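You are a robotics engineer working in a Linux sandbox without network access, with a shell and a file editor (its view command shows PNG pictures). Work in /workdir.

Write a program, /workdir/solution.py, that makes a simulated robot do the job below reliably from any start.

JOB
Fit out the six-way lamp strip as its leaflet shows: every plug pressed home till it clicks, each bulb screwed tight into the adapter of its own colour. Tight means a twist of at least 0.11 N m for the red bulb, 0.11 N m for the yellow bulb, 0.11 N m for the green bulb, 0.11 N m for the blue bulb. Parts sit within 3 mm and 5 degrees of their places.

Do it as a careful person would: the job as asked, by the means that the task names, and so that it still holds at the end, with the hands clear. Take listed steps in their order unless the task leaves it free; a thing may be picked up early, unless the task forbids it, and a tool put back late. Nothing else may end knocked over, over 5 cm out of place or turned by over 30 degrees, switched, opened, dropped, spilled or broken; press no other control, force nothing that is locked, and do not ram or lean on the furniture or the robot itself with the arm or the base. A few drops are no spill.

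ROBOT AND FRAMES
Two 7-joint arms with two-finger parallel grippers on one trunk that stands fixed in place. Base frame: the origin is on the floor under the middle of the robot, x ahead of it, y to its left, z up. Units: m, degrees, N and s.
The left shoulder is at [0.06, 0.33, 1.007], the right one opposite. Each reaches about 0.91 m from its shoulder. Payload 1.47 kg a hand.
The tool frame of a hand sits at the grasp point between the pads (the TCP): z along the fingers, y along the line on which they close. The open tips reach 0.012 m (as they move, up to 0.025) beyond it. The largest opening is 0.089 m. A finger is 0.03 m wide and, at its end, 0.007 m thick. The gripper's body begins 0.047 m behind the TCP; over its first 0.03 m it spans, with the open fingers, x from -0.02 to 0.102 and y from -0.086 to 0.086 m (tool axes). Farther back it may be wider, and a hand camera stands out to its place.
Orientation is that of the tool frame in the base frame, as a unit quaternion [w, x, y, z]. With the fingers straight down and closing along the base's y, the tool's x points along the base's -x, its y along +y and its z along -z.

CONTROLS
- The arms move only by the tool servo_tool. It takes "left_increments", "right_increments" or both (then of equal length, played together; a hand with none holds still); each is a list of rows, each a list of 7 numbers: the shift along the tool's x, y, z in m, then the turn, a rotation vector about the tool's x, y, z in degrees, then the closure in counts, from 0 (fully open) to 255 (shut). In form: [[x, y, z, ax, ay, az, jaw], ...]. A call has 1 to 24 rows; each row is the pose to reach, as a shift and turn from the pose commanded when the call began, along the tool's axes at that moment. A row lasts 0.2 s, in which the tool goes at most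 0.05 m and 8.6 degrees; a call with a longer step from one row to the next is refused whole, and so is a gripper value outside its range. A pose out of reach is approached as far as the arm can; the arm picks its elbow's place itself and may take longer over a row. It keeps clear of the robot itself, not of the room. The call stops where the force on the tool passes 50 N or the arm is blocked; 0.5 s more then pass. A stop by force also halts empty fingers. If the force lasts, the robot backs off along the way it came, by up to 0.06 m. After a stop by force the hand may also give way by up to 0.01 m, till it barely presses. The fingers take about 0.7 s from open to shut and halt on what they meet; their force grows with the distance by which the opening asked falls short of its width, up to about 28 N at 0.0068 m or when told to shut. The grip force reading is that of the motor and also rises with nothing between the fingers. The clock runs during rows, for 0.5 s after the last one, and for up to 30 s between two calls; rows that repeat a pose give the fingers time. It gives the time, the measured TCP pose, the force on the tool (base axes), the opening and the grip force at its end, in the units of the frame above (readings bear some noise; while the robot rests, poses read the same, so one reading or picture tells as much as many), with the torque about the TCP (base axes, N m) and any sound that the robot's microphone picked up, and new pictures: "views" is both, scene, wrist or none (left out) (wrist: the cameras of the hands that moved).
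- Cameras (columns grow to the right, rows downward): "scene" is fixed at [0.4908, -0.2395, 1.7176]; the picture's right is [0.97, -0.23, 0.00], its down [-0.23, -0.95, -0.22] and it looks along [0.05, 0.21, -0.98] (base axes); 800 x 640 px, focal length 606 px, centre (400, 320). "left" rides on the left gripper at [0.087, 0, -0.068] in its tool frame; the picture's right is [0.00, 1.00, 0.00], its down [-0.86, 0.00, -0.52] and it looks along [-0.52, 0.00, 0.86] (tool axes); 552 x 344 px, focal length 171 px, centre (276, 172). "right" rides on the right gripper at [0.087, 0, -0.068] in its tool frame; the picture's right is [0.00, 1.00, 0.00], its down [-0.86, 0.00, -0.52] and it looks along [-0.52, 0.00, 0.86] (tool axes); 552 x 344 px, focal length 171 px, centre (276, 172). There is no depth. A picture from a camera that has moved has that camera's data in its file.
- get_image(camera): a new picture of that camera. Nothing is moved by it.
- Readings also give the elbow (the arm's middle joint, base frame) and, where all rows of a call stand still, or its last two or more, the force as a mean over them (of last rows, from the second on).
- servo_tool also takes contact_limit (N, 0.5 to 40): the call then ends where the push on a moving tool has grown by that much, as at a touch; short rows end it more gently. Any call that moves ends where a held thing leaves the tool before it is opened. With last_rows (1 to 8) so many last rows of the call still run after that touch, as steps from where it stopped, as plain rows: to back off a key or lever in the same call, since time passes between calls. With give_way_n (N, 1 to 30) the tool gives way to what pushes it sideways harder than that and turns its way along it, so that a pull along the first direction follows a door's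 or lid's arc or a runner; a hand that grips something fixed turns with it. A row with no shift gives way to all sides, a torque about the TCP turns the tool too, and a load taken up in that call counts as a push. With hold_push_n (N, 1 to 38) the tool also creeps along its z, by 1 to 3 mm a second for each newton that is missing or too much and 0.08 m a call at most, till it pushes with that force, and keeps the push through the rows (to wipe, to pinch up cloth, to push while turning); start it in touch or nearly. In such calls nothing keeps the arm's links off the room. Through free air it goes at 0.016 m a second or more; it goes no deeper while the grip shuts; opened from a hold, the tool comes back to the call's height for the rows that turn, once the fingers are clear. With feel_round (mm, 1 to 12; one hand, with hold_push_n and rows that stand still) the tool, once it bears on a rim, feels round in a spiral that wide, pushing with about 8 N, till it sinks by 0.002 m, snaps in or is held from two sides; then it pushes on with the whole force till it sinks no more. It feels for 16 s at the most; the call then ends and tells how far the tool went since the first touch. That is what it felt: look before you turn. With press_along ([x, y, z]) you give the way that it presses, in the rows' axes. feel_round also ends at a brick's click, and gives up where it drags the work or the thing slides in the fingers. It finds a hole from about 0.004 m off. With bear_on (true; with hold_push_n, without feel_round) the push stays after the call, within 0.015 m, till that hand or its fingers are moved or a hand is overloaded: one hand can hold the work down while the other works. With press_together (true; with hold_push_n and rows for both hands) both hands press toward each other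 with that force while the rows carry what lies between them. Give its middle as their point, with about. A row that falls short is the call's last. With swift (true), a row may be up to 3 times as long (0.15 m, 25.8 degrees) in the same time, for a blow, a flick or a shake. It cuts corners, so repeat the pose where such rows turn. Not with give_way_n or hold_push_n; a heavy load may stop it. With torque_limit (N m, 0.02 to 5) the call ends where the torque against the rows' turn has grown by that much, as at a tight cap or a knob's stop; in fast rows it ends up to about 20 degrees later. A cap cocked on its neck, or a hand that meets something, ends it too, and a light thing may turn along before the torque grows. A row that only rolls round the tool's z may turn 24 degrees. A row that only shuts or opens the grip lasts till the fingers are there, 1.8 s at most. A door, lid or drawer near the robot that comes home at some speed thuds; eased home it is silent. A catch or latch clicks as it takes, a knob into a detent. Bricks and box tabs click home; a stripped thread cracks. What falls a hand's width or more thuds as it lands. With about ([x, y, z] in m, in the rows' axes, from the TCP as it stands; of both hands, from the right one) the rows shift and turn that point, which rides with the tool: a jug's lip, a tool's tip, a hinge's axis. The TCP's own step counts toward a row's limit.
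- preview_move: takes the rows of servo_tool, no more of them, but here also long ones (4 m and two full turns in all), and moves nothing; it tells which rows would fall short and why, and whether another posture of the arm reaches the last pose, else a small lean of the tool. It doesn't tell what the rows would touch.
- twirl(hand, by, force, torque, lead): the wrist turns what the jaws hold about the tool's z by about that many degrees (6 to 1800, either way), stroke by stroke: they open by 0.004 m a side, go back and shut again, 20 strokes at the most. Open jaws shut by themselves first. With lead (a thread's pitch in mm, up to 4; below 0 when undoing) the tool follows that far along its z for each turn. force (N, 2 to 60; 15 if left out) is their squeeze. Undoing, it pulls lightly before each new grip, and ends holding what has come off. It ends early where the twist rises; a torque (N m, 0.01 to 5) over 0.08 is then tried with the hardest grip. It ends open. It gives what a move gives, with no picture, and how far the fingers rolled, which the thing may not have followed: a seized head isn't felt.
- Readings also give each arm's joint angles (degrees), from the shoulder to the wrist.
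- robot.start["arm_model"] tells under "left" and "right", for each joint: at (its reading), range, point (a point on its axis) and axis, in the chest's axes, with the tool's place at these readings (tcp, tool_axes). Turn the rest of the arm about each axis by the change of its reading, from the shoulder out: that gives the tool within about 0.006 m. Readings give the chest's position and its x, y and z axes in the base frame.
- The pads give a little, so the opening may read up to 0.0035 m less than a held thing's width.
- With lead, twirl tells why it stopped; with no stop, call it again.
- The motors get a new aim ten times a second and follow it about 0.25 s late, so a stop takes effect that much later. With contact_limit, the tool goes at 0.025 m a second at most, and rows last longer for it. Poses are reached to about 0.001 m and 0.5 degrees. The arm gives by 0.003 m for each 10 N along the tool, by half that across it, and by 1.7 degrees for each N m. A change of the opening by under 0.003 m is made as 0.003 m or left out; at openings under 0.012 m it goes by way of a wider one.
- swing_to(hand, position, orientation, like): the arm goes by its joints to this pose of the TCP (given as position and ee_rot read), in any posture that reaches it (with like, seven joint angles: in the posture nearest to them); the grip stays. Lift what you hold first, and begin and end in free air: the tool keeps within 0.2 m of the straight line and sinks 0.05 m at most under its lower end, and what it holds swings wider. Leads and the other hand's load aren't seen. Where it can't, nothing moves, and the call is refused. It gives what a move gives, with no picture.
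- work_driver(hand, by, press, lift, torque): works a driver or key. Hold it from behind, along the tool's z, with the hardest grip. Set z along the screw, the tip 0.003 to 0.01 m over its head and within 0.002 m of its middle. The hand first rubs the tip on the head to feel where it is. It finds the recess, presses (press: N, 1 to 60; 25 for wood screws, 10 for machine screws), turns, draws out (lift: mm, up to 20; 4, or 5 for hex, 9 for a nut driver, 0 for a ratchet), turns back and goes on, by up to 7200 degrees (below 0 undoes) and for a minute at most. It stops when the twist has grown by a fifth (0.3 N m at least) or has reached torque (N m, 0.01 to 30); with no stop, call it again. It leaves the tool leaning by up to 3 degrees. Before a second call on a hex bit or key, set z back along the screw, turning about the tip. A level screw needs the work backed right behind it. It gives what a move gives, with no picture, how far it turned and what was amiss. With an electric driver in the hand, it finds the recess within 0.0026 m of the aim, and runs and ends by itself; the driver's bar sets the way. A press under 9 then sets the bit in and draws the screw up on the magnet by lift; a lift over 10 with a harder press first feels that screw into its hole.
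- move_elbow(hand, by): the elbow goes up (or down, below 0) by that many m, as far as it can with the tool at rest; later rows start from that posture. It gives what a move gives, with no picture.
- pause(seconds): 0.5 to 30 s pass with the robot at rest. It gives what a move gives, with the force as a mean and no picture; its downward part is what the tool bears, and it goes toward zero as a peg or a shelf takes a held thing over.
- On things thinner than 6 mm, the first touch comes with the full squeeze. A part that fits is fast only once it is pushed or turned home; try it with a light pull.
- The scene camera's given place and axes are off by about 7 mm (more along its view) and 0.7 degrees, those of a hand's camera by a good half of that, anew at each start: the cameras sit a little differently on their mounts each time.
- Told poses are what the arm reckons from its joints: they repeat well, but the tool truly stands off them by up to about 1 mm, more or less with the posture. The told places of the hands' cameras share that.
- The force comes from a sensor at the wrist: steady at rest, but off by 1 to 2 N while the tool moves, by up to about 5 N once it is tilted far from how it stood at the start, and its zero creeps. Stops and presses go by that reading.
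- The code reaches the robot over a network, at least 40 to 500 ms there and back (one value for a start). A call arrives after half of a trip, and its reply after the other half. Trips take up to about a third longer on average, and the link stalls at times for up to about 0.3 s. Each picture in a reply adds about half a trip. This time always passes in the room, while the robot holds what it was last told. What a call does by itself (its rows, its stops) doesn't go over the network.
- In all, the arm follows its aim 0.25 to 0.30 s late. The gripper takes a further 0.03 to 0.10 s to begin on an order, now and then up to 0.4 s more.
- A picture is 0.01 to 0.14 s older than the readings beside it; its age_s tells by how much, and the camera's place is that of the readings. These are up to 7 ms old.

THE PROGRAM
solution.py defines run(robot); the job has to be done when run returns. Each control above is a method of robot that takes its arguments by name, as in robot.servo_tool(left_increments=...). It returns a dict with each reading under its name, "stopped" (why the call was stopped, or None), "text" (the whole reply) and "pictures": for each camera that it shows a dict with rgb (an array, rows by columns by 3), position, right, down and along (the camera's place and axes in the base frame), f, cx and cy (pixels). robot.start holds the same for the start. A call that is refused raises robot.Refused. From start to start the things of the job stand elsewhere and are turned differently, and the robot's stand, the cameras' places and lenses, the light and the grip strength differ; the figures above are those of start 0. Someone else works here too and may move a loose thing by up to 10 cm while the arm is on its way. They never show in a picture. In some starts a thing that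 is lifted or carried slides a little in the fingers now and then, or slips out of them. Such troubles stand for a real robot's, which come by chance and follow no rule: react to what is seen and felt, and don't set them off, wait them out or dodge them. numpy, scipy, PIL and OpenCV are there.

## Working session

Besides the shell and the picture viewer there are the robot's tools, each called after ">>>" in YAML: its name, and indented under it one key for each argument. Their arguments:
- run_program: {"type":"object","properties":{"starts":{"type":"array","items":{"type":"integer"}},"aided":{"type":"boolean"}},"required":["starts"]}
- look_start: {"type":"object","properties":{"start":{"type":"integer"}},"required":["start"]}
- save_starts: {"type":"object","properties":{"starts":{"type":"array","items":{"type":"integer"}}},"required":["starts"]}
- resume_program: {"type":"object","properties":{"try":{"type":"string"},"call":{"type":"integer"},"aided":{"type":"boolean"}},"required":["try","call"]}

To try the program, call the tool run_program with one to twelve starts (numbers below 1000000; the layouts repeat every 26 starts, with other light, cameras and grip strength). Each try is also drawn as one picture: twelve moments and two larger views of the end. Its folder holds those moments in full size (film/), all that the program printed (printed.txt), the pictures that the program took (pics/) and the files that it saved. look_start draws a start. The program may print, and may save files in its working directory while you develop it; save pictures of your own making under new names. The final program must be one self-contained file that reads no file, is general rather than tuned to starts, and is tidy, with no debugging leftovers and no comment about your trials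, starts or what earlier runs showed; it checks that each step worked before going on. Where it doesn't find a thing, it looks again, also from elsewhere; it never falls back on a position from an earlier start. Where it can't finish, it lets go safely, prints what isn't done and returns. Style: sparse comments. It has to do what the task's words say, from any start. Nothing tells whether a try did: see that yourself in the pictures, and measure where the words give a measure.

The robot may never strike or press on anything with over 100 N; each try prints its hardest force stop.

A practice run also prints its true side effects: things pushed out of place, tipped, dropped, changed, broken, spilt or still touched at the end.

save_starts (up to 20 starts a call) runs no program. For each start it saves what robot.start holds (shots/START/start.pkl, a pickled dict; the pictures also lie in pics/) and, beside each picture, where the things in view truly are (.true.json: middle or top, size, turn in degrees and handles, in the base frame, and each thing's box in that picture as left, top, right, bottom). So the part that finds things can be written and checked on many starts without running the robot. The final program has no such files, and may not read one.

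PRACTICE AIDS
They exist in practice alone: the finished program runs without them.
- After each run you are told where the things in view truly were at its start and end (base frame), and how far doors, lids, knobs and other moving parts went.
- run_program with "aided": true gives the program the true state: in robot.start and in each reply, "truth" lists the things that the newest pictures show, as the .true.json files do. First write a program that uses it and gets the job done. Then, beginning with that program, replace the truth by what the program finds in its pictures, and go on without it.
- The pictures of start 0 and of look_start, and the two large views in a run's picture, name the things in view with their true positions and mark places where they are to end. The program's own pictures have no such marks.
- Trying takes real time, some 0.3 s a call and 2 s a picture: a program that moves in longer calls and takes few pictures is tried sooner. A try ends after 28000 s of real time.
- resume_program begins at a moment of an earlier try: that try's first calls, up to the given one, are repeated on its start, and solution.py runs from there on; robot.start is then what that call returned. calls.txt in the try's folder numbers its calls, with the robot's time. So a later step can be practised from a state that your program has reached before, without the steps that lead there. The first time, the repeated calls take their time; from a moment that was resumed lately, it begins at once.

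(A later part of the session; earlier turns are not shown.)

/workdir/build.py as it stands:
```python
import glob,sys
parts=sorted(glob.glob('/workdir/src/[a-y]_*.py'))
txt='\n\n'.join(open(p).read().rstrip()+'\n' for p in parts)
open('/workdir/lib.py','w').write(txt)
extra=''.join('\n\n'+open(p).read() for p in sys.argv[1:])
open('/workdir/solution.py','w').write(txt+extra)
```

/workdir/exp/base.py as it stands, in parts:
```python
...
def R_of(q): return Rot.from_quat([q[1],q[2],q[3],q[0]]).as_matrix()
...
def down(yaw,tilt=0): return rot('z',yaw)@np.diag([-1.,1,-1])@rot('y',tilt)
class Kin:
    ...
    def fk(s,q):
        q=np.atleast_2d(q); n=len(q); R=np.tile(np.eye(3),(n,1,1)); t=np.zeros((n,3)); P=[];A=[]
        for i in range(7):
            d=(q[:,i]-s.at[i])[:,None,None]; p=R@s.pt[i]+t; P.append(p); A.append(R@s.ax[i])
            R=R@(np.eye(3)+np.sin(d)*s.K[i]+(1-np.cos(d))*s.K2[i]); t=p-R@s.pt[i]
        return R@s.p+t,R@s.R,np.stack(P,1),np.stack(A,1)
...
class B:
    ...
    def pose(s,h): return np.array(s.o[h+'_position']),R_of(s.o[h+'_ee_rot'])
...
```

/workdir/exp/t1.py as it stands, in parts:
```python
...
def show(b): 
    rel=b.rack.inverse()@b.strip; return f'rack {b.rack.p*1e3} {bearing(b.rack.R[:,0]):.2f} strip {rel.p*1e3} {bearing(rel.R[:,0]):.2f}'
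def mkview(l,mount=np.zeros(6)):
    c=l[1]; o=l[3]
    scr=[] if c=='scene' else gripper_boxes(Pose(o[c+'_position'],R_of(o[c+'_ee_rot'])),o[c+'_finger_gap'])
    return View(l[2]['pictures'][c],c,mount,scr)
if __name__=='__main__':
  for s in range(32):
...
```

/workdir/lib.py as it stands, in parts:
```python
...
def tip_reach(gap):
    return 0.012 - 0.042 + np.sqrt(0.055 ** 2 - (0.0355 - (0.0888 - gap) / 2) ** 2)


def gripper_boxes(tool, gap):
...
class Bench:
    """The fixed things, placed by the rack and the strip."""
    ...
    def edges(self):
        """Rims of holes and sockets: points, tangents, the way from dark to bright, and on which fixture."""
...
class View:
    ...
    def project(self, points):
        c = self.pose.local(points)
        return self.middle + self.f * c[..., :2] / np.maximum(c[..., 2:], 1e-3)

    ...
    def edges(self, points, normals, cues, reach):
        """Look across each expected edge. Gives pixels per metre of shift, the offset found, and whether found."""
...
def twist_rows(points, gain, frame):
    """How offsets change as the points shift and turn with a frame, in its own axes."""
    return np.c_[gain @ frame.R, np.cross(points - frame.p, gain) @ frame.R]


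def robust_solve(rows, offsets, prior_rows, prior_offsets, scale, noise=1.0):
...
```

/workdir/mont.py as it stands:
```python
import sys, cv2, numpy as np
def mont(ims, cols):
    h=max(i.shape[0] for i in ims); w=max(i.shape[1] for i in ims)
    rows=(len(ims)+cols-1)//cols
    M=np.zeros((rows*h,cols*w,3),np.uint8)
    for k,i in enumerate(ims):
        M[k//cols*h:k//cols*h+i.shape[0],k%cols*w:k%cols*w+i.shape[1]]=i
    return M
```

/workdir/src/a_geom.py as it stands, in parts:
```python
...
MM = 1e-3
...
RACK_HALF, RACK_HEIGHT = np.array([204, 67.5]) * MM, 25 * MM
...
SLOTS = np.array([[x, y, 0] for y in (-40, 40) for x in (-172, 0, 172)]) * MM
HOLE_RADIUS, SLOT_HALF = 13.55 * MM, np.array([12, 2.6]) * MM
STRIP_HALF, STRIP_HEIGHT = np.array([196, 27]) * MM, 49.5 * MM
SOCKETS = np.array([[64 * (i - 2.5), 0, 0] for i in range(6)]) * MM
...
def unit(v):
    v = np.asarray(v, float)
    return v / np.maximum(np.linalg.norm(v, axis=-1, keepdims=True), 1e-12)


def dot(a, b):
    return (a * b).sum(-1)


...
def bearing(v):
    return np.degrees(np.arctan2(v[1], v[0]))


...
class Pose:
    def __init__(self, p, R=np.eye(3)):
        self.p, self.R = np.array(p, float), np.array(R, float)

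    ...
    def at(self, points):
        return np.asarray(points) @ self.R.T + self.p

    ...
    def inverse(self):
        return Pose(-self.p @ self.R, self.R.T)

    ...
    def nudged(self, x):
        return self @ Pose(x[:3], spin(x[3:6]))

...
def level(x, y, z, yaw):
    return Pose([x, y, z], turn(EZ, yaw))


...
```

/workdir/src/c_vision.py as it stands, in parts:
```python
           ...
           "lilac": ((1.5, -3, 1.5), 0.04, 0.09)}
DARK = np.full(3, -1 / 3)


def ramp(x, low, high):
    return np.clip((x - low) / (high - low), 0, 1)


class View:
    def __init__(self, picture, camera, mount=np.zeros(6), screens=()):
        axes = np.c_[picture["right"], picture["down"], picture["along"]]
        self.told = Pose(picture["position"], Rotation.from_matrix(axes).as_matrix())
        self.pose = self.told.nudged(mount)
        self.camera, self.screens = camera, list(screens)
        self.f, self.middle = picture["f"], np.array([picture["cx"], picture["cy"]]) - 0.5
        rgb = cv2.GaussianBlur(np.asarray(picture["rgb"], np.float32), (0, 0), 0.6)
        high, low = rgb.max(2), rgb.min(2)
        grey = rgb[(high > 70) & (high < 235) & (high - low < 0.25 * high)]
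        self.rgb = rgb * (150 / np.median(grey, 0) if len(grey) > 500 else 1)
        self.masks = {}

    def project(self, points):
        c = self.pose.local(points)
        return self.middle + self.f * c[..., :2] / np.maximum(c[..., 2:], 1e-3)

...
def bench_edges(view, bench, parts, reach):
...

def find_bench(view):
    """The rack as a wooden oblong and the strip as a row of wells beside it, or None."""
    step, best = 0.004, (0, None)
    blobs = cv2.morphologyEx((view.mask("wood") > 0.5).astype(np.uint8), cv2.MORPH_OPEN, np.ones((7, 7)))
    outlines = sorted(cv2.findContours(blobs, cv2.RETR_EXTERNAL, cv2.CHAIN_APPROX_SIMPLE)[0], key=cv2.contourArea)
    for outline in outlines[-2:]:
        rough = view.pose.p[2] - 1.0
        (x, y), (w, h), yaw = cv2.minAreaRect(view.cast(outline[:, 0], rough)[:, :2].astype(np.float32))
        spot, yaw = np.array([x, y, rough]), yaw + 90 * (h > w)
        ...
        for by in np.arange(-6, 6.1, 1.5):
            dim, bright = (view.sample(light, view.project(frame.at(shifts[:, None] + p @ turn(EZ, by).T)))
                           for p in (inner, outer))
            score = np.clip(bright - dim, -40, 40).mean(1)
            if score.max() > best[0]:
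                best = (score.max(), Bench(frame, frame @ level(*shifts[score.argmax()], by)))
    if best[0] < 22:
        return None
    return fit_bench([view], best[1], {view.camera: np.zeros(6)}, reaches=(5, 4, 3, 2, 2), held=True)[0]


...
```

>>> resume_program:
  try: "007_start0"
  call: 41

```text
start 0: the program ran to its end; ended at 145 s after 24 calls; force stops 0; side effects: none; picture: runs/010_start0/film.png
truly, at the start (base frame, m): dome night light middle [0.647, -0.169, 0.753], turned 40.0 degrees; dome night light middle [0.364, 0.224, 0.753], turned -158.0 degrees; red bulb adapter middle [0.521, 0.11, 0.75], turned 142.0 degrees; yellow bulb adapter middle [0.499, 0.032, 0.777], turned -45.0 degrees; green bulb adapter middle [0.682, -0.123, 0.75], turned -34.0 degrees; blue bulb adapter middle [0.555, -0.209, 0.75], turned -49.0 degrees; red bulb middle [0.484, -0.158, 0.749], turned -105.0 degrees; yellow bulb middle [0.478, 0.146, 0.753], turned -142.0 degrees; green bulb middle [0.355, -0.014, 0.749], turned -14.0 degrees; blue bulb middle [0.597, 0.022, 0.749], turned 145.0 degrees; lamp strip leaflet middle [0.71, 0.263, 0.863], turned -45.0 degrees; stand post middle [0.714, -0.219, 0.8], turned -45.0 degrees; stopper rod middle [0.755, -0.178, 0.806], turned -45.0 degrees
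truly, at the end (base frame, m): dome night light middle [0.647, -0.169, 0.753], turned 40.0 degrees; dome night light middle [0.364, 0.224, 0.753], turned -158.0 degrees; red bulb adapter middle [0.521, 0.11, 0.75], turned 142.0 degrees; yellow bulb adapter middle [0.575, 0.153, 0.785], turned 0.0 degrees; green bulb adapter middle [0.682, -0.123, 0.75], turned -34.0 degrees; blue bulb adapter middle [0.555, -0.209, 0.75], turned -49.0 degrees; red bulb middle [0.575, 0.154, 0.84], turned -122.0 degrees; yellow bulb middle [0.478, 0.146, 0.753], turned -142.0 degrees; green bulb middle [0.355, -0.014, 0.749], turned -14.0 degrees; blue bulb middle [0.597, 0.022, 0.749], turned 145.0 degrees; lamp strip leaflet middle [0.71, 0.263, 0.863], turned -45.0 degrees; stopper rod middle [0.755, -0.178, 0.806], turned -45.0 degrees; bean hopper middle [0.806, -0.127, 0.778], turned -45.0 degrees; stand post middle [0.714, -0.219, 0.8], turned -45.0 degrees
[[-175.0, 175.0], [-116.0, 118.0], [-175.0, 175.0], [-3.0, 181.0], [-175.0, 175.0], [-95.0, 178.0], [-175.0, 175.0]]
go t 110.4 [577.1 153.1 814.6] yaw 0.2 0.0497 [-0.3, -0.3, 0.1] [0.05, -0.04, 0.0] 
go t 112.5 [575.7 152.7 870.6] yaw -0.0 0.0497 [-0.2, -0.2, -0.3] [0.03, -0.03, 0.0] 
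[ 0.43521578  0.02966899 -0.89983719]
sw t 115.9 [ 439.3 -147.7  827.9] yaw -69.0 0.0497 [0.1, -0.5, -1.2] [0.09, -0.05, 0.05] 
go t 118.0 [ 439.3 -147.4  828.7] yaw -69.0 0.0537 [0.4, -0.6, -1.1] [0.08, -0.01, 0.05] 
go t 122.4 [ 470.2 -145.7  766.3] yaw -69.1 0.0537 [0.1, -0.6, -0.9] [0.09, -0.04, 0.04] 
go t 125.0 [ 470.4 -145.2  766.4] yaw -69.0 0.0435 [0.3, -0.8, -0.6] [0.1, -0.01, 0.05] 
go t 127.4 [ 470.1 -145.8  866.5] yaw -69.4 0.0435 [0.7, -0.5, -1.0] [0.07, 0.04, 0.04] 
[ 0.65561799  0.65561799 -0.37460659] [-1.23095452e-04 -6.69579173e-04  9.99999768e-01]
sw t 133.1 [564.8 143.2 925.3] yaw -135.3 0.0435 [0.1, 0.6, -2.4] [0.19, -0.22, -0.05] 
go t 134.8 [565.1 142.4 889.1] yaw -135.3 0.0435 [0.0, 0.7, -2.3] [0.17, -0.2, -0.05] 
go t 137.8 [565.4 143.7 884.4] yaw -135.2 0.0435 [1.0, 1.5, -1.1] [0.19, -0.26, -0.07] ["stopped in row 7 (right hand): the force on the tool changed by as much as was asked; the commanded pose now lies on the row's line, as far along as t"]
go t 139.8 [565.2 142.7 884.3] yaw -135.3 0.0556 [-0.3, 0.4, -2.1] [0.19, -0.24, -0.07] 
go t 141.7 [532.  109.  903.3] yaw -135.2 0.0556 [-0.2, 0.7, -1.7] [0.12, -0.16, -0.07] 
go t 143.7 [532.  108.9 973.6] yaw -135.3 0.0556 [-0.3, 1.1, -1.8] [0.13, -0.21, -0.14] 
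REFUSED it found no way there; nothing moved
```

```bash
cd /workdir && cat > exp/t6.py <<'EOF'
import sys,pickle,cv2,numpy as np; sys.path.insert(0,'/workdir')
from mont import mont
L=pickle.load(open(sys.argv[1]+'/log.pkl','rb'))
sel=[int(x) for x in sys.argv[2].split(',')] if len(sys.argv)>2 else range(len(L))
ims=[]
for i in sel:
    l=L[i]; ims.append(l[2]['pictures'][l[1]]['rgb'][...,::-1].copy()); print(i,l[0],l[3][l[1]+'_joint angles'])
cv2.imwrite('tmp/a.png',mont(ims,3))
EOF
python3 exp/t6.py runs/010_start0 0,1,3,4,5,6,7,8,9; tail -5 runs/010_start0/calls.txt
```

```text
0 hover [23.1, -2.2, -1.8, 152.7, -58.6, 8.9, -34.8]
1 pre [23.1, 15.5, -5.2, 139.6, -93.6, 5.1, -1.9]
3 held [20.5, -4.8, 2.5, 149.3, -37.6, 13.5, -54.3]
4 over [74.6, 30.8, -33.8, 104.6, 161.9, 20.8, -147.5]
5 over [74.9, 35.0, -34.4, 105.7, 164.9, 25.3, -148.4]
6 in [74.9, 35.8, -34.4, 105.5, 165.4, 25.9, -148.5]
7 open [74.9, 35.6, -34.4, 105.7, 165.3, 26.0, -148.5]
8 back [82.5, 26.8, -41.1, 117.1, 165.3, 27.8, -151.0]
9 top [84.0, 18.4, -42.0, 113.9, 159.5, 17.5, -149.5]
60 140.2 s get_image
61 141.7 s servo_tool
62 142.1 s get_image
63 143.7 s servo_tool
64 144.8 s get_image
```

View /workdir/tmp/a.png

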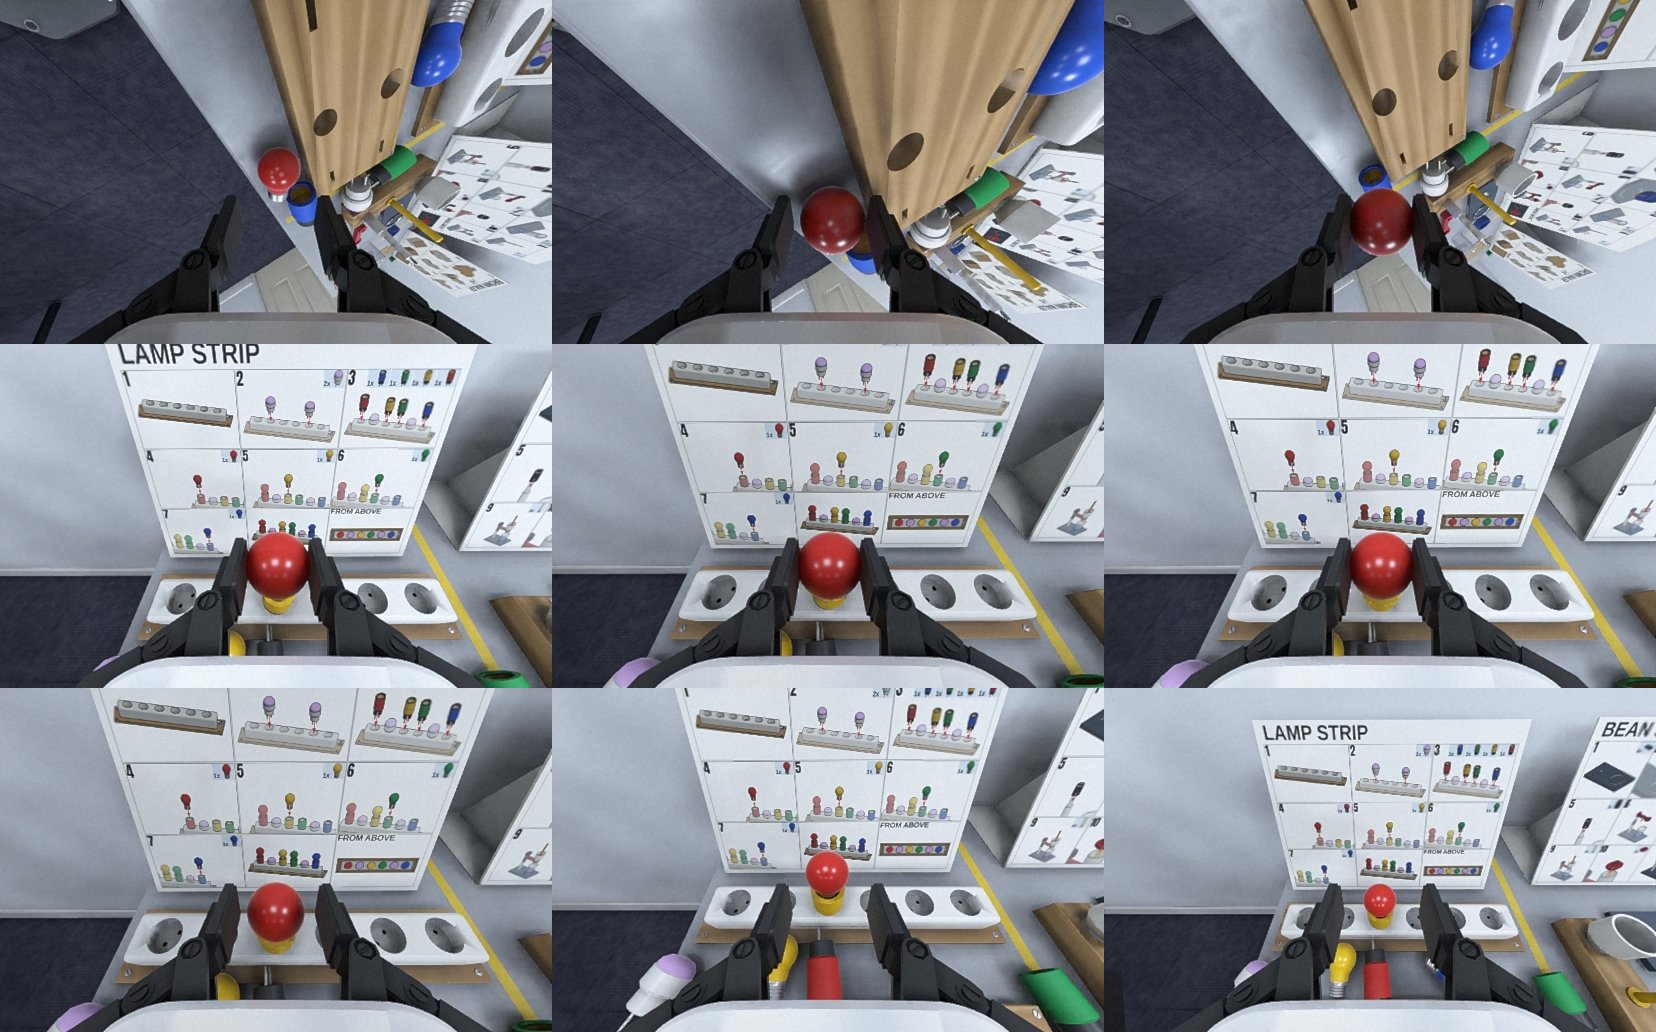

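```bash
cd /workdir
python3 - <<'EOF'
import pickle,numpy as np
np.set_printoptions(precision=3,suppress=True,linewidth=200)
exec(open('exp/base.py').read())
for s in (0,5):
    d=pickle.load(open(f'shots/{s}/start.pkl','rb'))
    print(d['chest position'],d['chest axes'],[k for k in d.keys()])
    for h in('left','right'):
        k=Kin(d,h); p,R,P,A=k.fk(np.zeros(7)); print(h,p,R[0].T.ravel(),d[h+'_position']); 
        if s==0: print(np.c_[P[0],A[0]])
print(d['text'][-600:])
EOF
```

```text
[0.0, 0.0, 1.0069] [[1.0, 0.0, 0.0], [0.0, 1.0, 0.0], [0.0, 0.0, 1.0]] ['stopped', 'text', 't', 'left_position', 'left_ee_rot', 'left_force', 'left_wrist_torque', 'left_finger_gap', 'left_finger_force', 'left_joint angles', 'left_elbow', 'right_position', 'right_ee_rot', 'right_force', 'right_wrist_torque', 'right_finger_gap', 'right_finger_force', 'right_joint angles', 'right_elbow', 'chest position', 'chest axes', 'pictures', 'arm_model']
left [[-0.041  0.33   1.889]] [-1. -0.  0.  0. -1. -0.  0. -0.  1.] [0.4449, 0.1267, 1.0546]
[[ 0.06   0.33   1.007  0.     0.    -1.   ]
 [ 0.06   0.33   1.007  0.     1.     0.   ]
 [ 0.06   0.33   1.3   -0.     0.    -1.   ]
 [ 0.112  0.33   1.3   -0.     1.     0.   ]
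 [ 0.035  0.33   1.642 -0.     0.    -1.   ]
 [ 0.035  0.33   1.642 -0.     1.     0.   ]
 [-0.041  0.33   1.739 -0.     0.    -1.   ]]
right [[-0.041 -0.33   1.889]] [-1. -0.  0.  0. -1. -0.  0. -0.  1.] [0.4201, -0.1938, 1.0541]
[[ 0.06  -0.33   1.007  0.     0.     1.   ]
 [ 0.06  -0.33   1.007 -0.     1.     0.   ]
 [ 0.06  -0.33   1.3    0.     0.     1.   ]
 [ 0.113 -0.33   1.3   -0.     1.    -0.   ]
 [ 0.035 -0.33   1.642  0.    -0.     1.   ]
 [ 0.035 -0.33   1.642 -0.     1.    -0.   ]
 [-0.041 -0.33   1.739  0.     0.     1.   ]]
[-0.0003, 0.0001, 1.007] [[1.0, 0.0, 0.0], [0.0, 1.0, 0.0], [0.0, 0.0, 1.0]] ['stopped', 'text', 't', 'left_position', 'left_ee_rot', 'left_force', 'left_wrist_torque', 'left_finger_gap', 'left_finger_force', 'left_joint angles', 'left_elbow', 'right_position', 'right_ee_rot', 'right_force', 'right_wrist_torque', 'right_finger_gap', 'right_finger_force', 'right_joint angles', 'right_elbow', 'chest position', 'chest axes', 'pictures', 'arm_model']
left [[-0.041  0.33   1.889]] [-1. -0. -0.  0. -1. -0. -0. -0.  1.] [0.4442, 0.1294, 1.035]
right [[-0.041 -0.33   1.889]] [-1.  0. -0. -0. -1.  0. -0.  0.  1.] [0.4523, -0.2577, 1.0111]
0.0, 0.0, 0.0]
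left_wrist_torque: [0.0, 0.0, 0.0]
left_finger_gap: 0.0888
left_finger_force: 0.0
left_joint angles: [54.2, -9.7, -24.6, 115.2, -4.2, 73.7, -148.9]
left_elbow: [0.0759, 0.345, 1.304]
right_position: [0.4523, -0.2577, 1.0111]
right_ee_rot: [0.0, 0.0, 1.0, 0.0]
right_force: [0.0, 0.0, 0.0]
right_wrist_torque: [0.0, 0.0, 0.0]
right_finger_gap: 0.0888
right_finger_force: 0.0
right_joint angles: [88.8, -40.4, -61.0, 123.0, -35.0, 81.3, -139.1]
right_elbow: [0.1019, -0.502, 1.2471]
chest position: [-0.0003, 0.0001, 1.007]
chest axes: [[1.0, 0.0, 0.0], [0.0, 1.0, 0.0], [0.0, 0.0, 1.0]]
```

View /workdir/runs/010_start0/film.png

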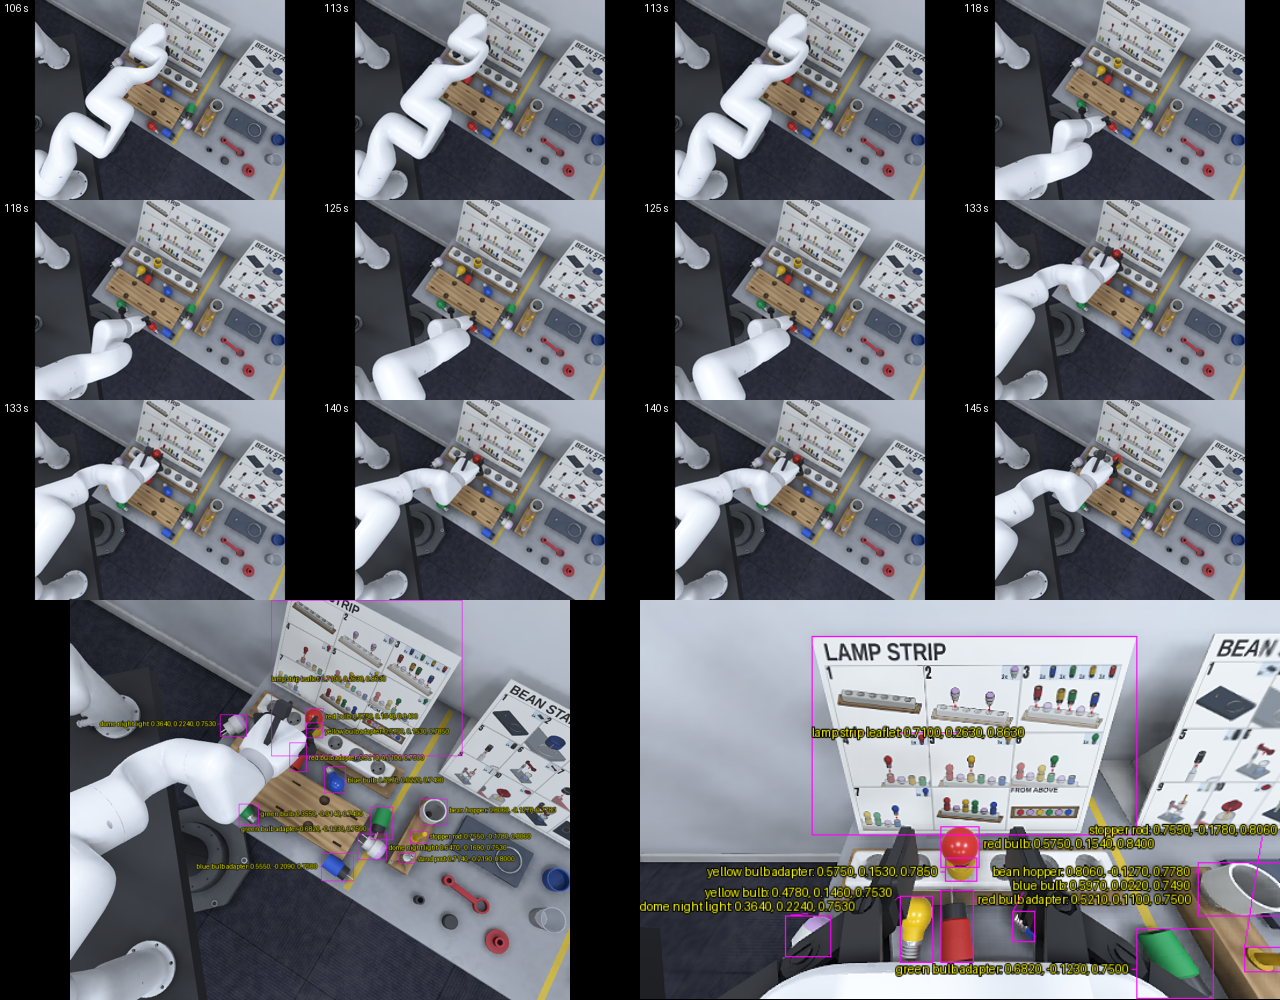

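```bash
cd /workdir && cat > exp/t7.py <<'EOF'
from t2 import *
L=pickle.load(open('runs/005_start0/log.pkl','rb'))+pickle.load(open('runs/004_start0/log.pkl','rb'))
print([(l[1][0],l[3]['right_finger_gap']) for l in L])
L2=pickle.load(open('runs/010_start0/log.pkl','rb'))
ims=[]
def zoom(l,c='right'):
    v=mkview(l); o=l[3]; T=Pose(o[c+'_position'],R_of(o[c+'_ee_rot'])); g=o[c+'_finger_gap']/2; tip=tip_reach(2*g)
    z=7; im=cv2.resize((255*(np.clip(v.rgb,0,255)/255)**.6).astype(np.uint8)[...,::-1],None,fx=z,fy=z,interpolation=cv2.INTER_CUBIC)
    for s in(-1,1):
      for x in(-.015,.015):
        for y in(g,g+.007):
          for zz in np.arange(0,.031,.01):
            q=(v.project(T.at([x,s*y,tip-zz]))+.5)*z-.5; cv2.circle(im,tuple(np.rint(q).astype(int)),2,(0,0,255) if y==g else (0,255,0),-1)
    return im[170*z:280*z,170*z:385*z]
R=[l for l in L if l[1]=='right']
best=sorted(R,key=lambda l:-np.minimum(l[2]['pictures']['right']['rgb'][185:250,190:365].mean(2),120).mean())
cv2.imwrite('tmp/a.png',np.vstack([zoom(best[0]),zoom(L2[8])]))
EOF
python3 exp/t7.py
```

```text
[('r', 0.0888), ('r', 0.0888), ('r', 0.0888), ('r', 0.0888), ('r', 0.0888), ('r', 0.0888), ('r', 0.0888), ('r', 0.0888), ('r', 0.0888), ('r', 0.0888), ('l', 0.0521), ('s', 0.0521), ('s', 0.0521), ('s', 0.0888), ('s', 0.0888), ('r', 0.0888), ('r', 0.0888), ('r', 0.0888), ('r', 0.0888), ('r', 0.0888), ('r', 0.0888), ('r', 0.0888), ('r', 0.0888), ('r', 0.0888), ('r', 0.0888), ('r', 0.0888), ('r', 0.0888), ('r', 0.0888), ('r', 0.0888), ('s', 0.05), ('s', 0.05), ('s', 0.05)]
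```

View /workdir/tmp/a.png

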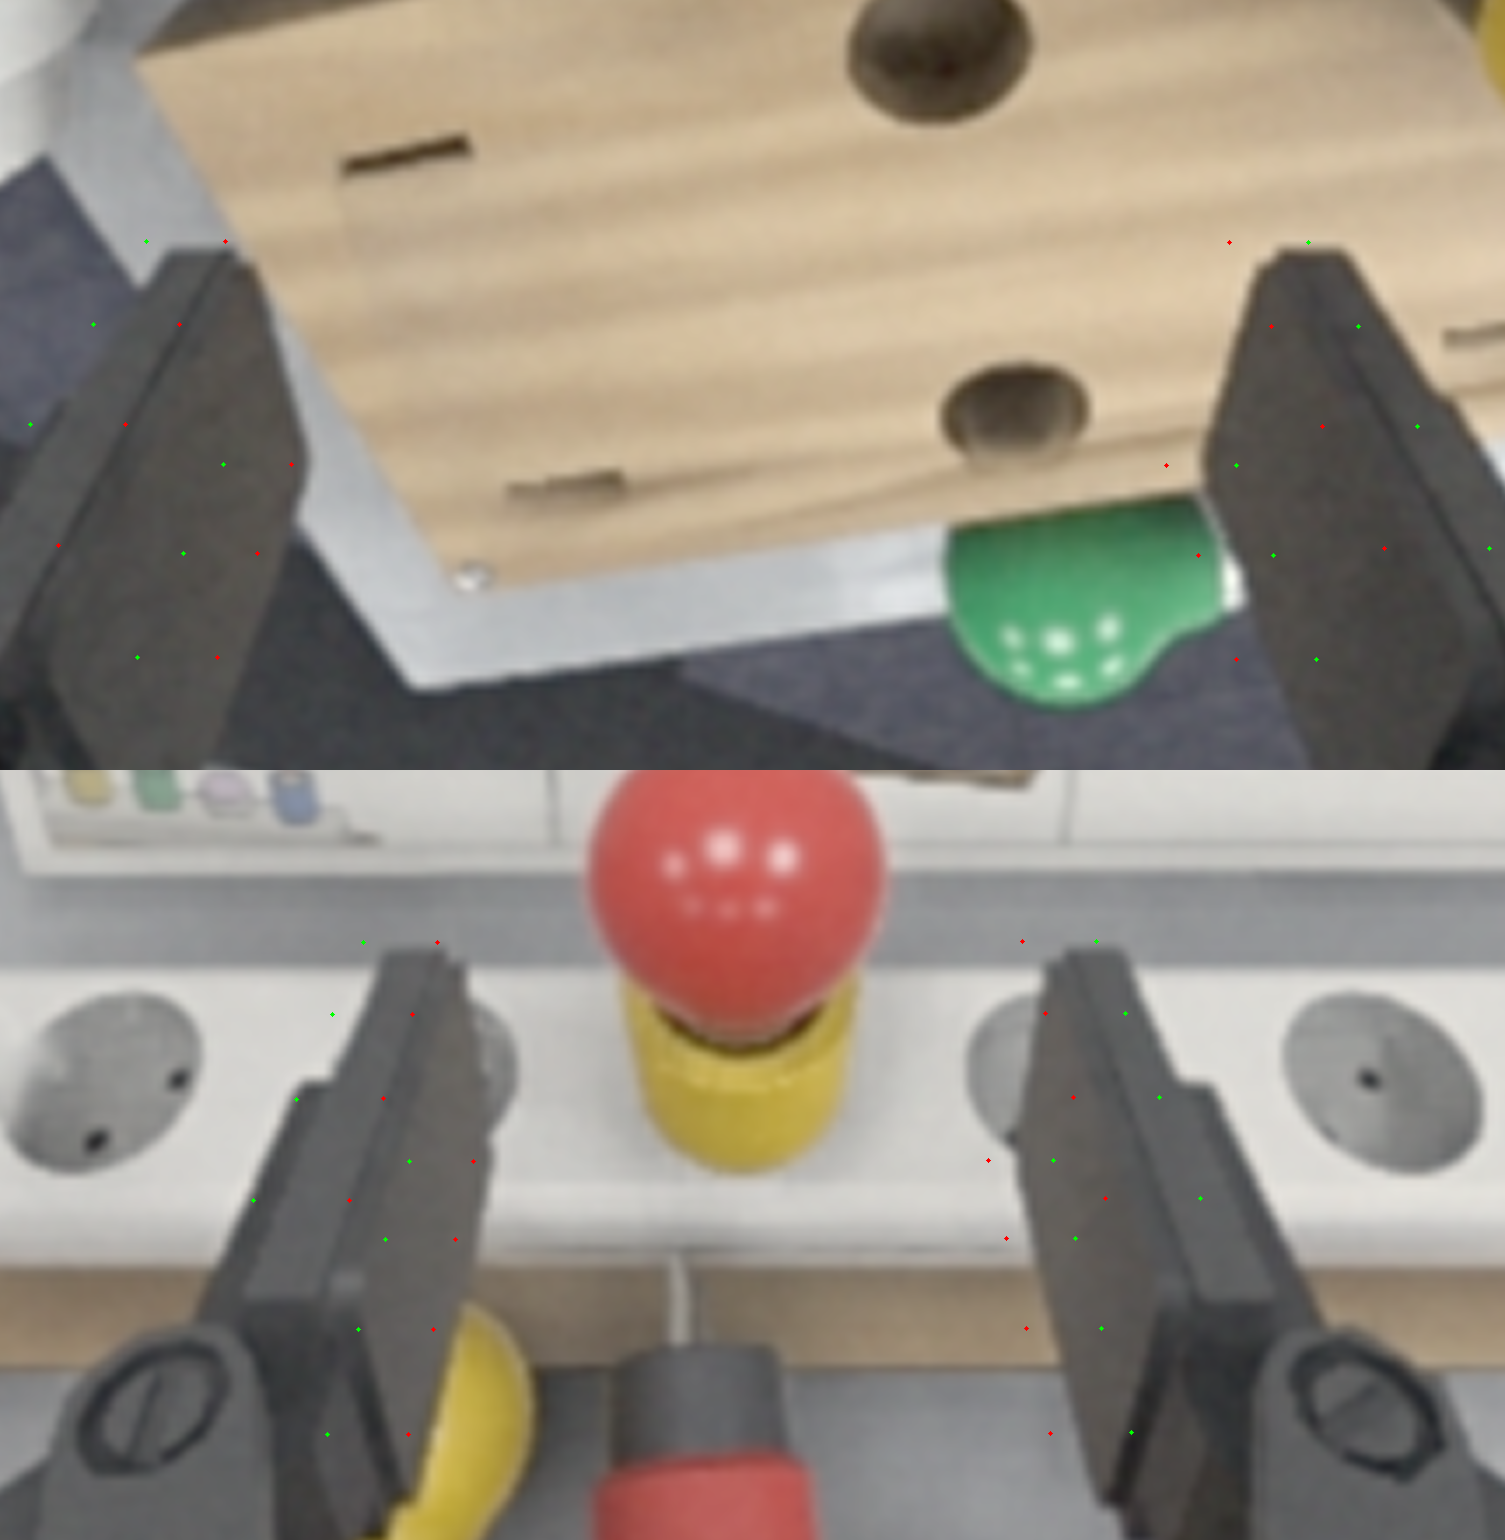

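```bash
cd /workdir && cat > exp/t8.py <<'EOF'
from t2 import *
# segments: (a, b, outward) for the +y finger, mm
SEG=np.array([[(-12,44.4,11),(11,44.4,11),(0,-1,1)],[(-15,44.4,-18),(-15,44.4,8),(-1,-1,0)],[(15,47.5,12),(15,50,12),(1,0,1)],[(15,51.4,3),(15,51.4,10),(1,1,0)],[(15,53.4,-22),(15,53.4,-4),(1,1,0)]],float)
N=[10,10,3,5,8]
def model(SEG):
    P=[];T=[];O=[];I=[]
    for s in(-1,1):
        for i,((a,b,o),n) in enumerate(zip(SEG*[1,s,1],N)):
            for t in np.linspace(0,1,n): P.append((a+t*(b-a))*MM);T.append(unit(b-a));O.append(o);I.append((i,t))
    return map(np.array,(P,T,O,I))
def meas(v,tool,SEG,reach):
    P,T,O,I=model(SEG); P=tool.at(P); n=unit(np.cross(T@tool.R.T,v.pose.p-P)); n*=np.sign(dot(n,O@tool.R.T))[:,None]
    g,off,f=v.edges(P,n,np.tile(DARK,(len(P),1)),reach); return P,g,off,f,I,n@tool.R
V=[]
for s in range(32):
    d=pickle.load(open(f'shots/{s}/start.pkl','rb'))
    for h in('left','right'): V.append((View(d['pictures'][h],h),Pose(d[h+'_position'],R_of(d[h+'_ee_rot'])),d[h+'_finger_gap']))
print({v[2] for v in V})
sp=np.array([.003]*3+[.005]*3)
for it in range(5):
    M=[];RES=[];Q=[]
    for v,tool,_ in V:
        x=np.zeros(6)
        for reach in(9,6,4,3,2,2):
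            v.pose=v.told.nudged(x); P,g,off,f,I,n=meas(v,tool,SEG,reach)
            x+=robust_solve(-twist_rows(P[f],g[f],v.pose),off[f],np.diag(1/sp),-x/sp,max(.4,reach/4),.5)
        ok=f&(abs(off)<.6); Q.append(ok.sum())
        if ok.sum()>45: M.append(x); RES.append((v,tool,x))
    M=np.array(M); mean=M.mean(0); print(len(M),np.percentile(Q,[10,50,90]),'mean',mean*1e3,'sd',M.std(0)*1e3)
    D=[]
    for v,tool,x in RES:
        v.pose=v.told.nudged(x-mean); 
        P,g,off,f,I,n=meas(v,tool,SEG,3); D.append(np.where(f,off/np.linalg.norm(g,axis=1)*1e3,np.nan))
    D=np.array(D); h=len(I)//2
    for i in range(len(SEG)):
        k=np.flatnonzero(I[:h,0]==i); d=np.nanmedian(np.r_[D[:,k],D[:,k+h]],0); c=np.polyfit(I[k,1],d,1 if N[i]>5 else 0)
        for e in(0,1): SEG[i,e]+=np.polyval(c,e)*n[h+k[-e]]
        if it==4: print(d,np.isfinite(D[:,k]).mean(),np.nanmedian(D[:,k])-np.nanmedian(D[:,k+h]))
print(np.round(SEG[:,:2].reshape(-1,6),1).tolist())
print(np.c_[M[:12]*1e3])
EOF
python3 exp/t8.py 2>&1 | grep -v Warn
```

```text
{0.0888, 0.0887, 0.0889}
20 [37.  43.  50.7] mean [ 0.49 -1.29 -2.96 -4.26  0.93  2.53] sd [1.97 1.8  3.81 0.94 2.48 4.33]
48 [39.9 55.  64. ] mean [ 0.07 -0.    2.59 -3.08  0.28  0.99] sd [2.12 2.15 3.97 1.24 1.72 4.47]
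61 [59.3 65.  68. ] mean [ 0.13 -0.05  0.5  -1.23 -0.12  0.7 ] sd [2.01 2.   3.91 2.05 3.19 4.26]
63 [59. 66. 69.] mean [ 0.14 -0.01  0.25 -0.48 -0.12  0.76] sd [1.99 2.06 4.09 2.33 3.55 4.21]
63 [59. 66. 69.] mean [ 0.14 -0.05  0.06 -0.54 -0.16  0.76] sd [2.   2.06 4.09 2.31 3.53 4.2 ]
[-0.03  0.02  0.    0.01  0.    0.   -0.   -0.01  0.02 -0.01] 0.9333333333333333 -0.1893843645047598
[ 0.02 -0.    0.01  0.01 -0.   -0.01  0.02  0.01  0.01  0.  ] 0.9841269841269841 -0.11256716781509538
[-0.01  0.    0.01] 0.9788359788359788 -0.0913073107258135
[ 0.05  0.04  0.03  0.04 -0.11] 0.9904761904761905 0.18791516268368413
[-0.12 -0.07 -0.    0.07  0.11  0.19  0.24 -0.42] 0.9940476190476191 0.12219269887502845
[[-12.0, 44.7, 10.9, 11.0, 44.6, 10.9], [-14.9, 44.7, -18.0, -14.9, 44.8, 8.0], [14.3, 47.5, 11.4, 14.3, 50.0, 11.4], [15.2, 51.8, 3.0, 15.2, 51.8, 10.0], [14.9, 53.3, -22.0, 14.6, 52.9, -4.0]]
[[ 1.85 -0.87 -0.94  1.68  4.14  6.36]
 [-0.62 -0.21 -1.38 -1.01 -1.7   1.58]
 [-3.62  3.85 -0.37 -3.59 -4.11 -1.26]
 [ 0.42 -1.28  0.48  1.79 -3.02 -0.23]
 [ 3.97  3.25 -7.63 -0.06  5.09 -0.33]
 [ 0.84  0.79  4.59 -3.15 -0.58 -0.97]
 [-0.4   1.81  2.85 -3.28  0.43  0.39]
 [-2.01  4.4   1.86 -5.23 -4.15  5.31]
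 [ 2.31  1.69  0.37 -2.2   5.95 -1.58]
 [-0.06  1.75  0.95 -5.04 -0.53  1.53]
 [-1.22 -3.89  4.19  1.45 -1.53  9.65]
 [ 1.69  2.83 -8.07 -0.73  4.05 -2.87]]
```

```bash
cd /workdir && python3 - <<'EOF'
s=open('src/c_vision.py').read()
s=s.replace('''    def __init__(self, picture, camera, mount=np.zeros(6), screens=()):
        axes = np.c_[picture["right"], picture["down"], picture["along"]]
        self.told = Pose(picture["position"], Rotation.from_matrix(axes).as_matrix())
        self.pose = self.told.nudged(mount)
        self.camera, self.screens = camera, list(screens)
''','''    def __init__(self, picture, camera, mount=np.zeros(6), tool=None, gap=0.0):
        axes = np.c_[picture["right"], picture["down"], picture["along"]]
        self.told = Pose(picture["position"], Rotation.from_matrix(axes).as_matrix())
        self.camera, self.tool, self.gap = camera, tool, gap
        self.screens = gripper_boxes(tool, gap) if tool else []
        self.place(mount)
''')
s=s.replace('''    def project(self, points):''','''    def place(self, mount, arm_error=np.zeros(6)):
        """Set the camera's true pose. drift takes poses as the arm reckons them to true ones."""
        self.pose = self.told.nudged(mount + arm_error)
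        self.drift = self.pose @ self.told.nudged(mount).inverse()

    def project(self, points):''')
s=s.replace('''def find_bench(view):''','''def finger_edges(view, reach):
    tool, t = view.drift @ view.tool, np.linspace(0, 1, 7)[:, None]
    first, last, out = (np.concatenate([e, e * [1, -1, 1]]) for e in FINGER_EDGES.transpose(1, 0, 2))
    points = tool.at((first[:, None] + t * (last - first)[:, None]).reshape(-1, 3) * MM)
    tangents, out = (np.repeat(v @ tool.R.T, len(t), 0) for v in (last - first, out))
    normals = unit(np.cross(tangents, view.pose.p - points))
    normals *= np.sign(dot(normals, out))[:, None]
    gain, offset, found = view.edges(points, normals, np.tile(DARK, (len(points), 1)), reach)
    return points[found], gain[found], offset[found]


def find_bench(view):''')
s=s.replace('''DARK = np.full(3, -1 / 3)
''','''DARK = np.full(3, -1 / 3)
# Outline of a wide open finger as its hand's camera sees it: from, to, outward (tool frame, mm).
FINGER_EDGES = np.array([[(-12, 44.7, 10.9), (11, 44.7, 10.9), (0, -1, 1)],
                         [(-14.9, 44.7, -18), (-14.9, 44.7, 8), (-1, -1, 0)],
                         [(14.3, 47.5, 11.4), (14.3, 50, 11.4), (1, 0, 1)],
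                         [(15.2, 51.8, 3), (15.2, 51.8, 10), (1, 1, 0)]])
''')
i=s.index('    return fit_bench([view], best[1]')
s=s[:i]+'''    return fit_bench([view], best[1], {view.camera: np.zeros(6)}, reaches=(5, 4, 3, 2, 2), free="bench")[0]


def fit_bench(views, bench, mounts, parts=(), reaches=(9, 7, 5, 3, 2, 1.5, 1.5), free="bench, mounts, arm"):
    """Fit the bench, the cameras' mounting errors and the arm's error in each view to rims and fingers."""
    cameras = sorted({v.camera for v in views})
    held = np.full(6, 1e-6)
    spread = [np.full(8, 1.0 if "bench" in free else 1e-6)]
    spread += [MOUNT_SPREAD * (2 if c == "scene" else 1) if "mounts" in free else held for c in cameras]
    spread = np.concatenate(spread + [ARM_SPREAD if "arm" in free and v.tool else held for v in views])
    state = np.zeros(len(spread))
    state[8:8 + 6 * len(cameras)] = np.concatenate([mounts[c] for c in cameras])
    expected = state * (spread < 1e-5)
    frames = [bench.rack, bench.strip]
    for reach in reaches:
        rows, offsets = [], []
        for i, view in enumerate(views):
            mount, own = 8 + 6 * cameras.index(view.camera), 8 + 6 * (len(cameras) + i)
            view.place(state[mount:mount + 6], state[own:own + 6])
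            points, gain, offset, which = bench_edges(view, Bench(*frames), parts, reach)
            block = np.zeros((len(points), len(state)))
            for k, frame in enumerate(frames):
                block[:, 4 * k:4 * k + 4] = twist_rows(points, gain, frame)[:, [0, 1, 2, 5]] * (which == k)[:, None]
            block[:, mount:mount + 6] = block[:, own:own + 6] = -twist_rows(points, gain, view.pose)
            rows.append(block)
            offsets.append(offset)
            view.matches = int((np.abs(offset) < 0.7).sum())
            if view.gap > 0.088 and "mounts" in free:
                points, gain, offset = finger_edges(view, reach)
                rows.append(np.zeros((len(points), len(state))))
                rows[-1][:, mount:mount + 6] = -twist_rows(points, gain, view.pose)
                offsets.append(offset)
        same_table = np.zeros(len(state))
        same_table[[2, 6]] = -1, 1
        misfit = STRIP_HEIGHT - RACK_HEIGHT - (frames[1].p[2] - frames[0].p[2])
        x = robust_solve(np.vstack(rows), np.concatenate(offsets), np.vstack([np.diag(1 / spread), same_table / 3e-4]),
                         np.r_[(expected - state) / spread, misfit / 3e-4], max(0.4, reach / 4))
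        frames = [f @ level(*x[4 * k:4 * k + 3], np.degrees(x[4 * k + 3])) for k, f in enumerate(frames)]
        state[8:] += x[8:]
    return Bench(*frames), {**mounts, **{c: state[8 + 6 * k:14 + 6 * k] for k, c in enumerate(cameras)}}
'''
s=s.replace('''# Outline of a wide''','''MOUNT_SPREAD = np.array([0.003, 0.003, 0.005, 0.006, 0.006, 0.006])
ARM_SPREAD = np.array([0.0005] * 3 + [0.0012] * 3)
# Outline of a wide''')
open('src/c_vision.py','w').write(s)
s=open('src/a_geom.py').read()
s=s.replace('49.5 * MM','50 * MM')
open('src/a_geom.py','w').write(s)
s=open('exp/t1.py').read()
s=s[:s.index('def mkview')]+'''def mkview(l,mount=np.zeros(6)):
    c=l[1]; o=l[3]
    if c=='scene': return View(l[2]['pictures'][c],c,mount)
    return View(l[2]['pictures'][c],c,mount,Pose(o[c+'_position'],R_of(o[c+'_ee_rot'])),o[c+'_finger_gap'])
'''
open('exp/t1.py','w').write(s)
EOF
python3 build.py; cat > exp/t9.py <<'EOF'
from t2 import *
L=pickle.load(open('runs/005_start0/log.pkl','rb')); L0=pickle.load(open('runs/004_start0/log.pkl','rb'))
sv=mkview(L0[0]); b=find_bench(sv); print(show(b))
for LL in (L,L0,L[:4],L+L0):
    V=[mkview(l) for l in LL if l[1]=='right']
    t=time.time(); b2,m=fit_bench(V+[sv],b,{'scene':np.zeros(6),'right':np.zeros(6)},reaches=(14,10,7,5,3,2,1.5,1.5)); print(show(b2),round(time.time()-t,1),m['right']*1e3,m['scene']*1e3,b2.strip.at(SOCKETS[2])*1e3,b2.rack.at(SLOTS[4])*1e3)
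for v in V: print(v.matches,v.tool.p*1e3,round(bearing(-v.tool.R[:,0])),(v.drift.at(v.tool.at([0,0,.1]))-v.tool.at([0,0,.1]))*1e3,np.median(finger_edges(v,2)[2]).round(2))
pickle.dump((b2,m),open('tmp/b0.pkl','wb'))
EOF
python3 exp/t9.py
```

```text
rack [463.8    0.59 763.01] -45.34 strip [  0.01 179.99  25.  ] -0.11
rack [470.28   2.39 754.38] -45.15 strip [ -0.21 180.04  24.55] 0.03 0.5 [-1.43  0.34 -1.23  1.85 -1.32  1.01] [ 1.24 -1.89  9.05 -0.37  4.68 -4.42] [575.19 152.18 778.93] [498.64  30.6  754.38]
rack [470.16   0.36 752.68] -45.15 strip [ -0.2  180.08  23.93] 0.13 0.8 [-0.75  0.56 -1.21  4.02 -3.03  0.74] [ 1.16 -2.83 10.13 -3.74  5.15 -4.81] [575.06 150.14 776.61] [498.51  28.57 752.68]
rack [470.75   2.59 754.33] -45.23 strip [ -0.25 180.03  24.95] 0.04 0.2 [-1.38  0.55 -1.63  4.99 -2.23  1.1 ] [ 0.92 -1.4   8.82  0.37  5.43 -3.34] [575.84 152.25 779.28] [499.15  30.76 754.33]
rack [470.37   1.1  753.53] -45.08 strip [ -0.29 179.97  24.03] 0.12 1.4 [-1.27  0.32 -1.03  1.21 -0.45 -0.09] [ 1.69 -2.71  9.87 -2.57  4.59 -6.23] [574.94 151.   777.56] [498.69  29.35 753.53]
299 [465.    2.7 951.4] -135 [-0.04 -0.74 -0.26] -0.18
231 [446.3 168.  852. ] -135 [-0.93 -0.56 -1.07] 0.02
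91 [326.7  47.  852.1] -135 [-0.6  -0.37 -0.17] -0.49
249 [538.   76.6 852. ] -135 [-0.64 -0.57 -1.  ] -0.33
99 [418.6 -43.9 851.6] -135 [-0.16 -0.85  0.08] -0.73
246 [630.4 -15.2 851.9] -135 [ 0.15 -0.84 -0.82] 0.14
91 [ 509.1 -136.7  852. ] -135 [-0.21 -1.61 -0.44] 0.75
215 [596.   41.1 851.6] -45 [ 0.31 -1.34 -1.17] -0.43
153 [667.4 -29.6 852.7] -45 [ 0.78 -1.49 -0.72] -0.39
207 [502.6 134.7 852.3] 135 [-0.11 -0.63 -1.25] 0.35
218 [449.2   0.  950. ] 45 [ 0.03 -0.18 -0.28] 0.41
193 [559.8  49.3 870.1] 45 [-0.21  0.42 -0.08] 0.23
155 [619.  -18.8 859.1] 45 [0.29 0.38 0.12] 0.68
148 [615.6  -8.5 859. ] 57 [1.37 0.43 0.91] 1.67
224 [617.   -9.9 859.4] -123 [1.19 0.92 0.67] -0.47
212 [498.   65.9 859.5] -123 [0.19 1.05 0.74] 0.09
179 [497.7  66.2 858.8] -33 [0.33 1.2  1.16] -0.43
232 [514.8  89.7 859.5] 4 [0.03 0.98 0.61] -0.22
53 [376.8 123.7 827.5] 4 [-0.24  0.44 -0.04] -0.11
114 [376.8 123.5 827.8] -86 [-0.35  0.76  0.67] -0.17
62 [362.4  15.2 847.4] -91 [-0.03  0.38  0.14] 0.68
41 [363.1  16.4 847.3] -176 [-0.48  0.78  0.76] -0.15
102 [430.9 118.2 832.4] -150 [-0.36  1.22  0.41] -0.09
144 [431.3 117.9 832.1] -60 [-0.2   0.87  0.97] -0.04
```

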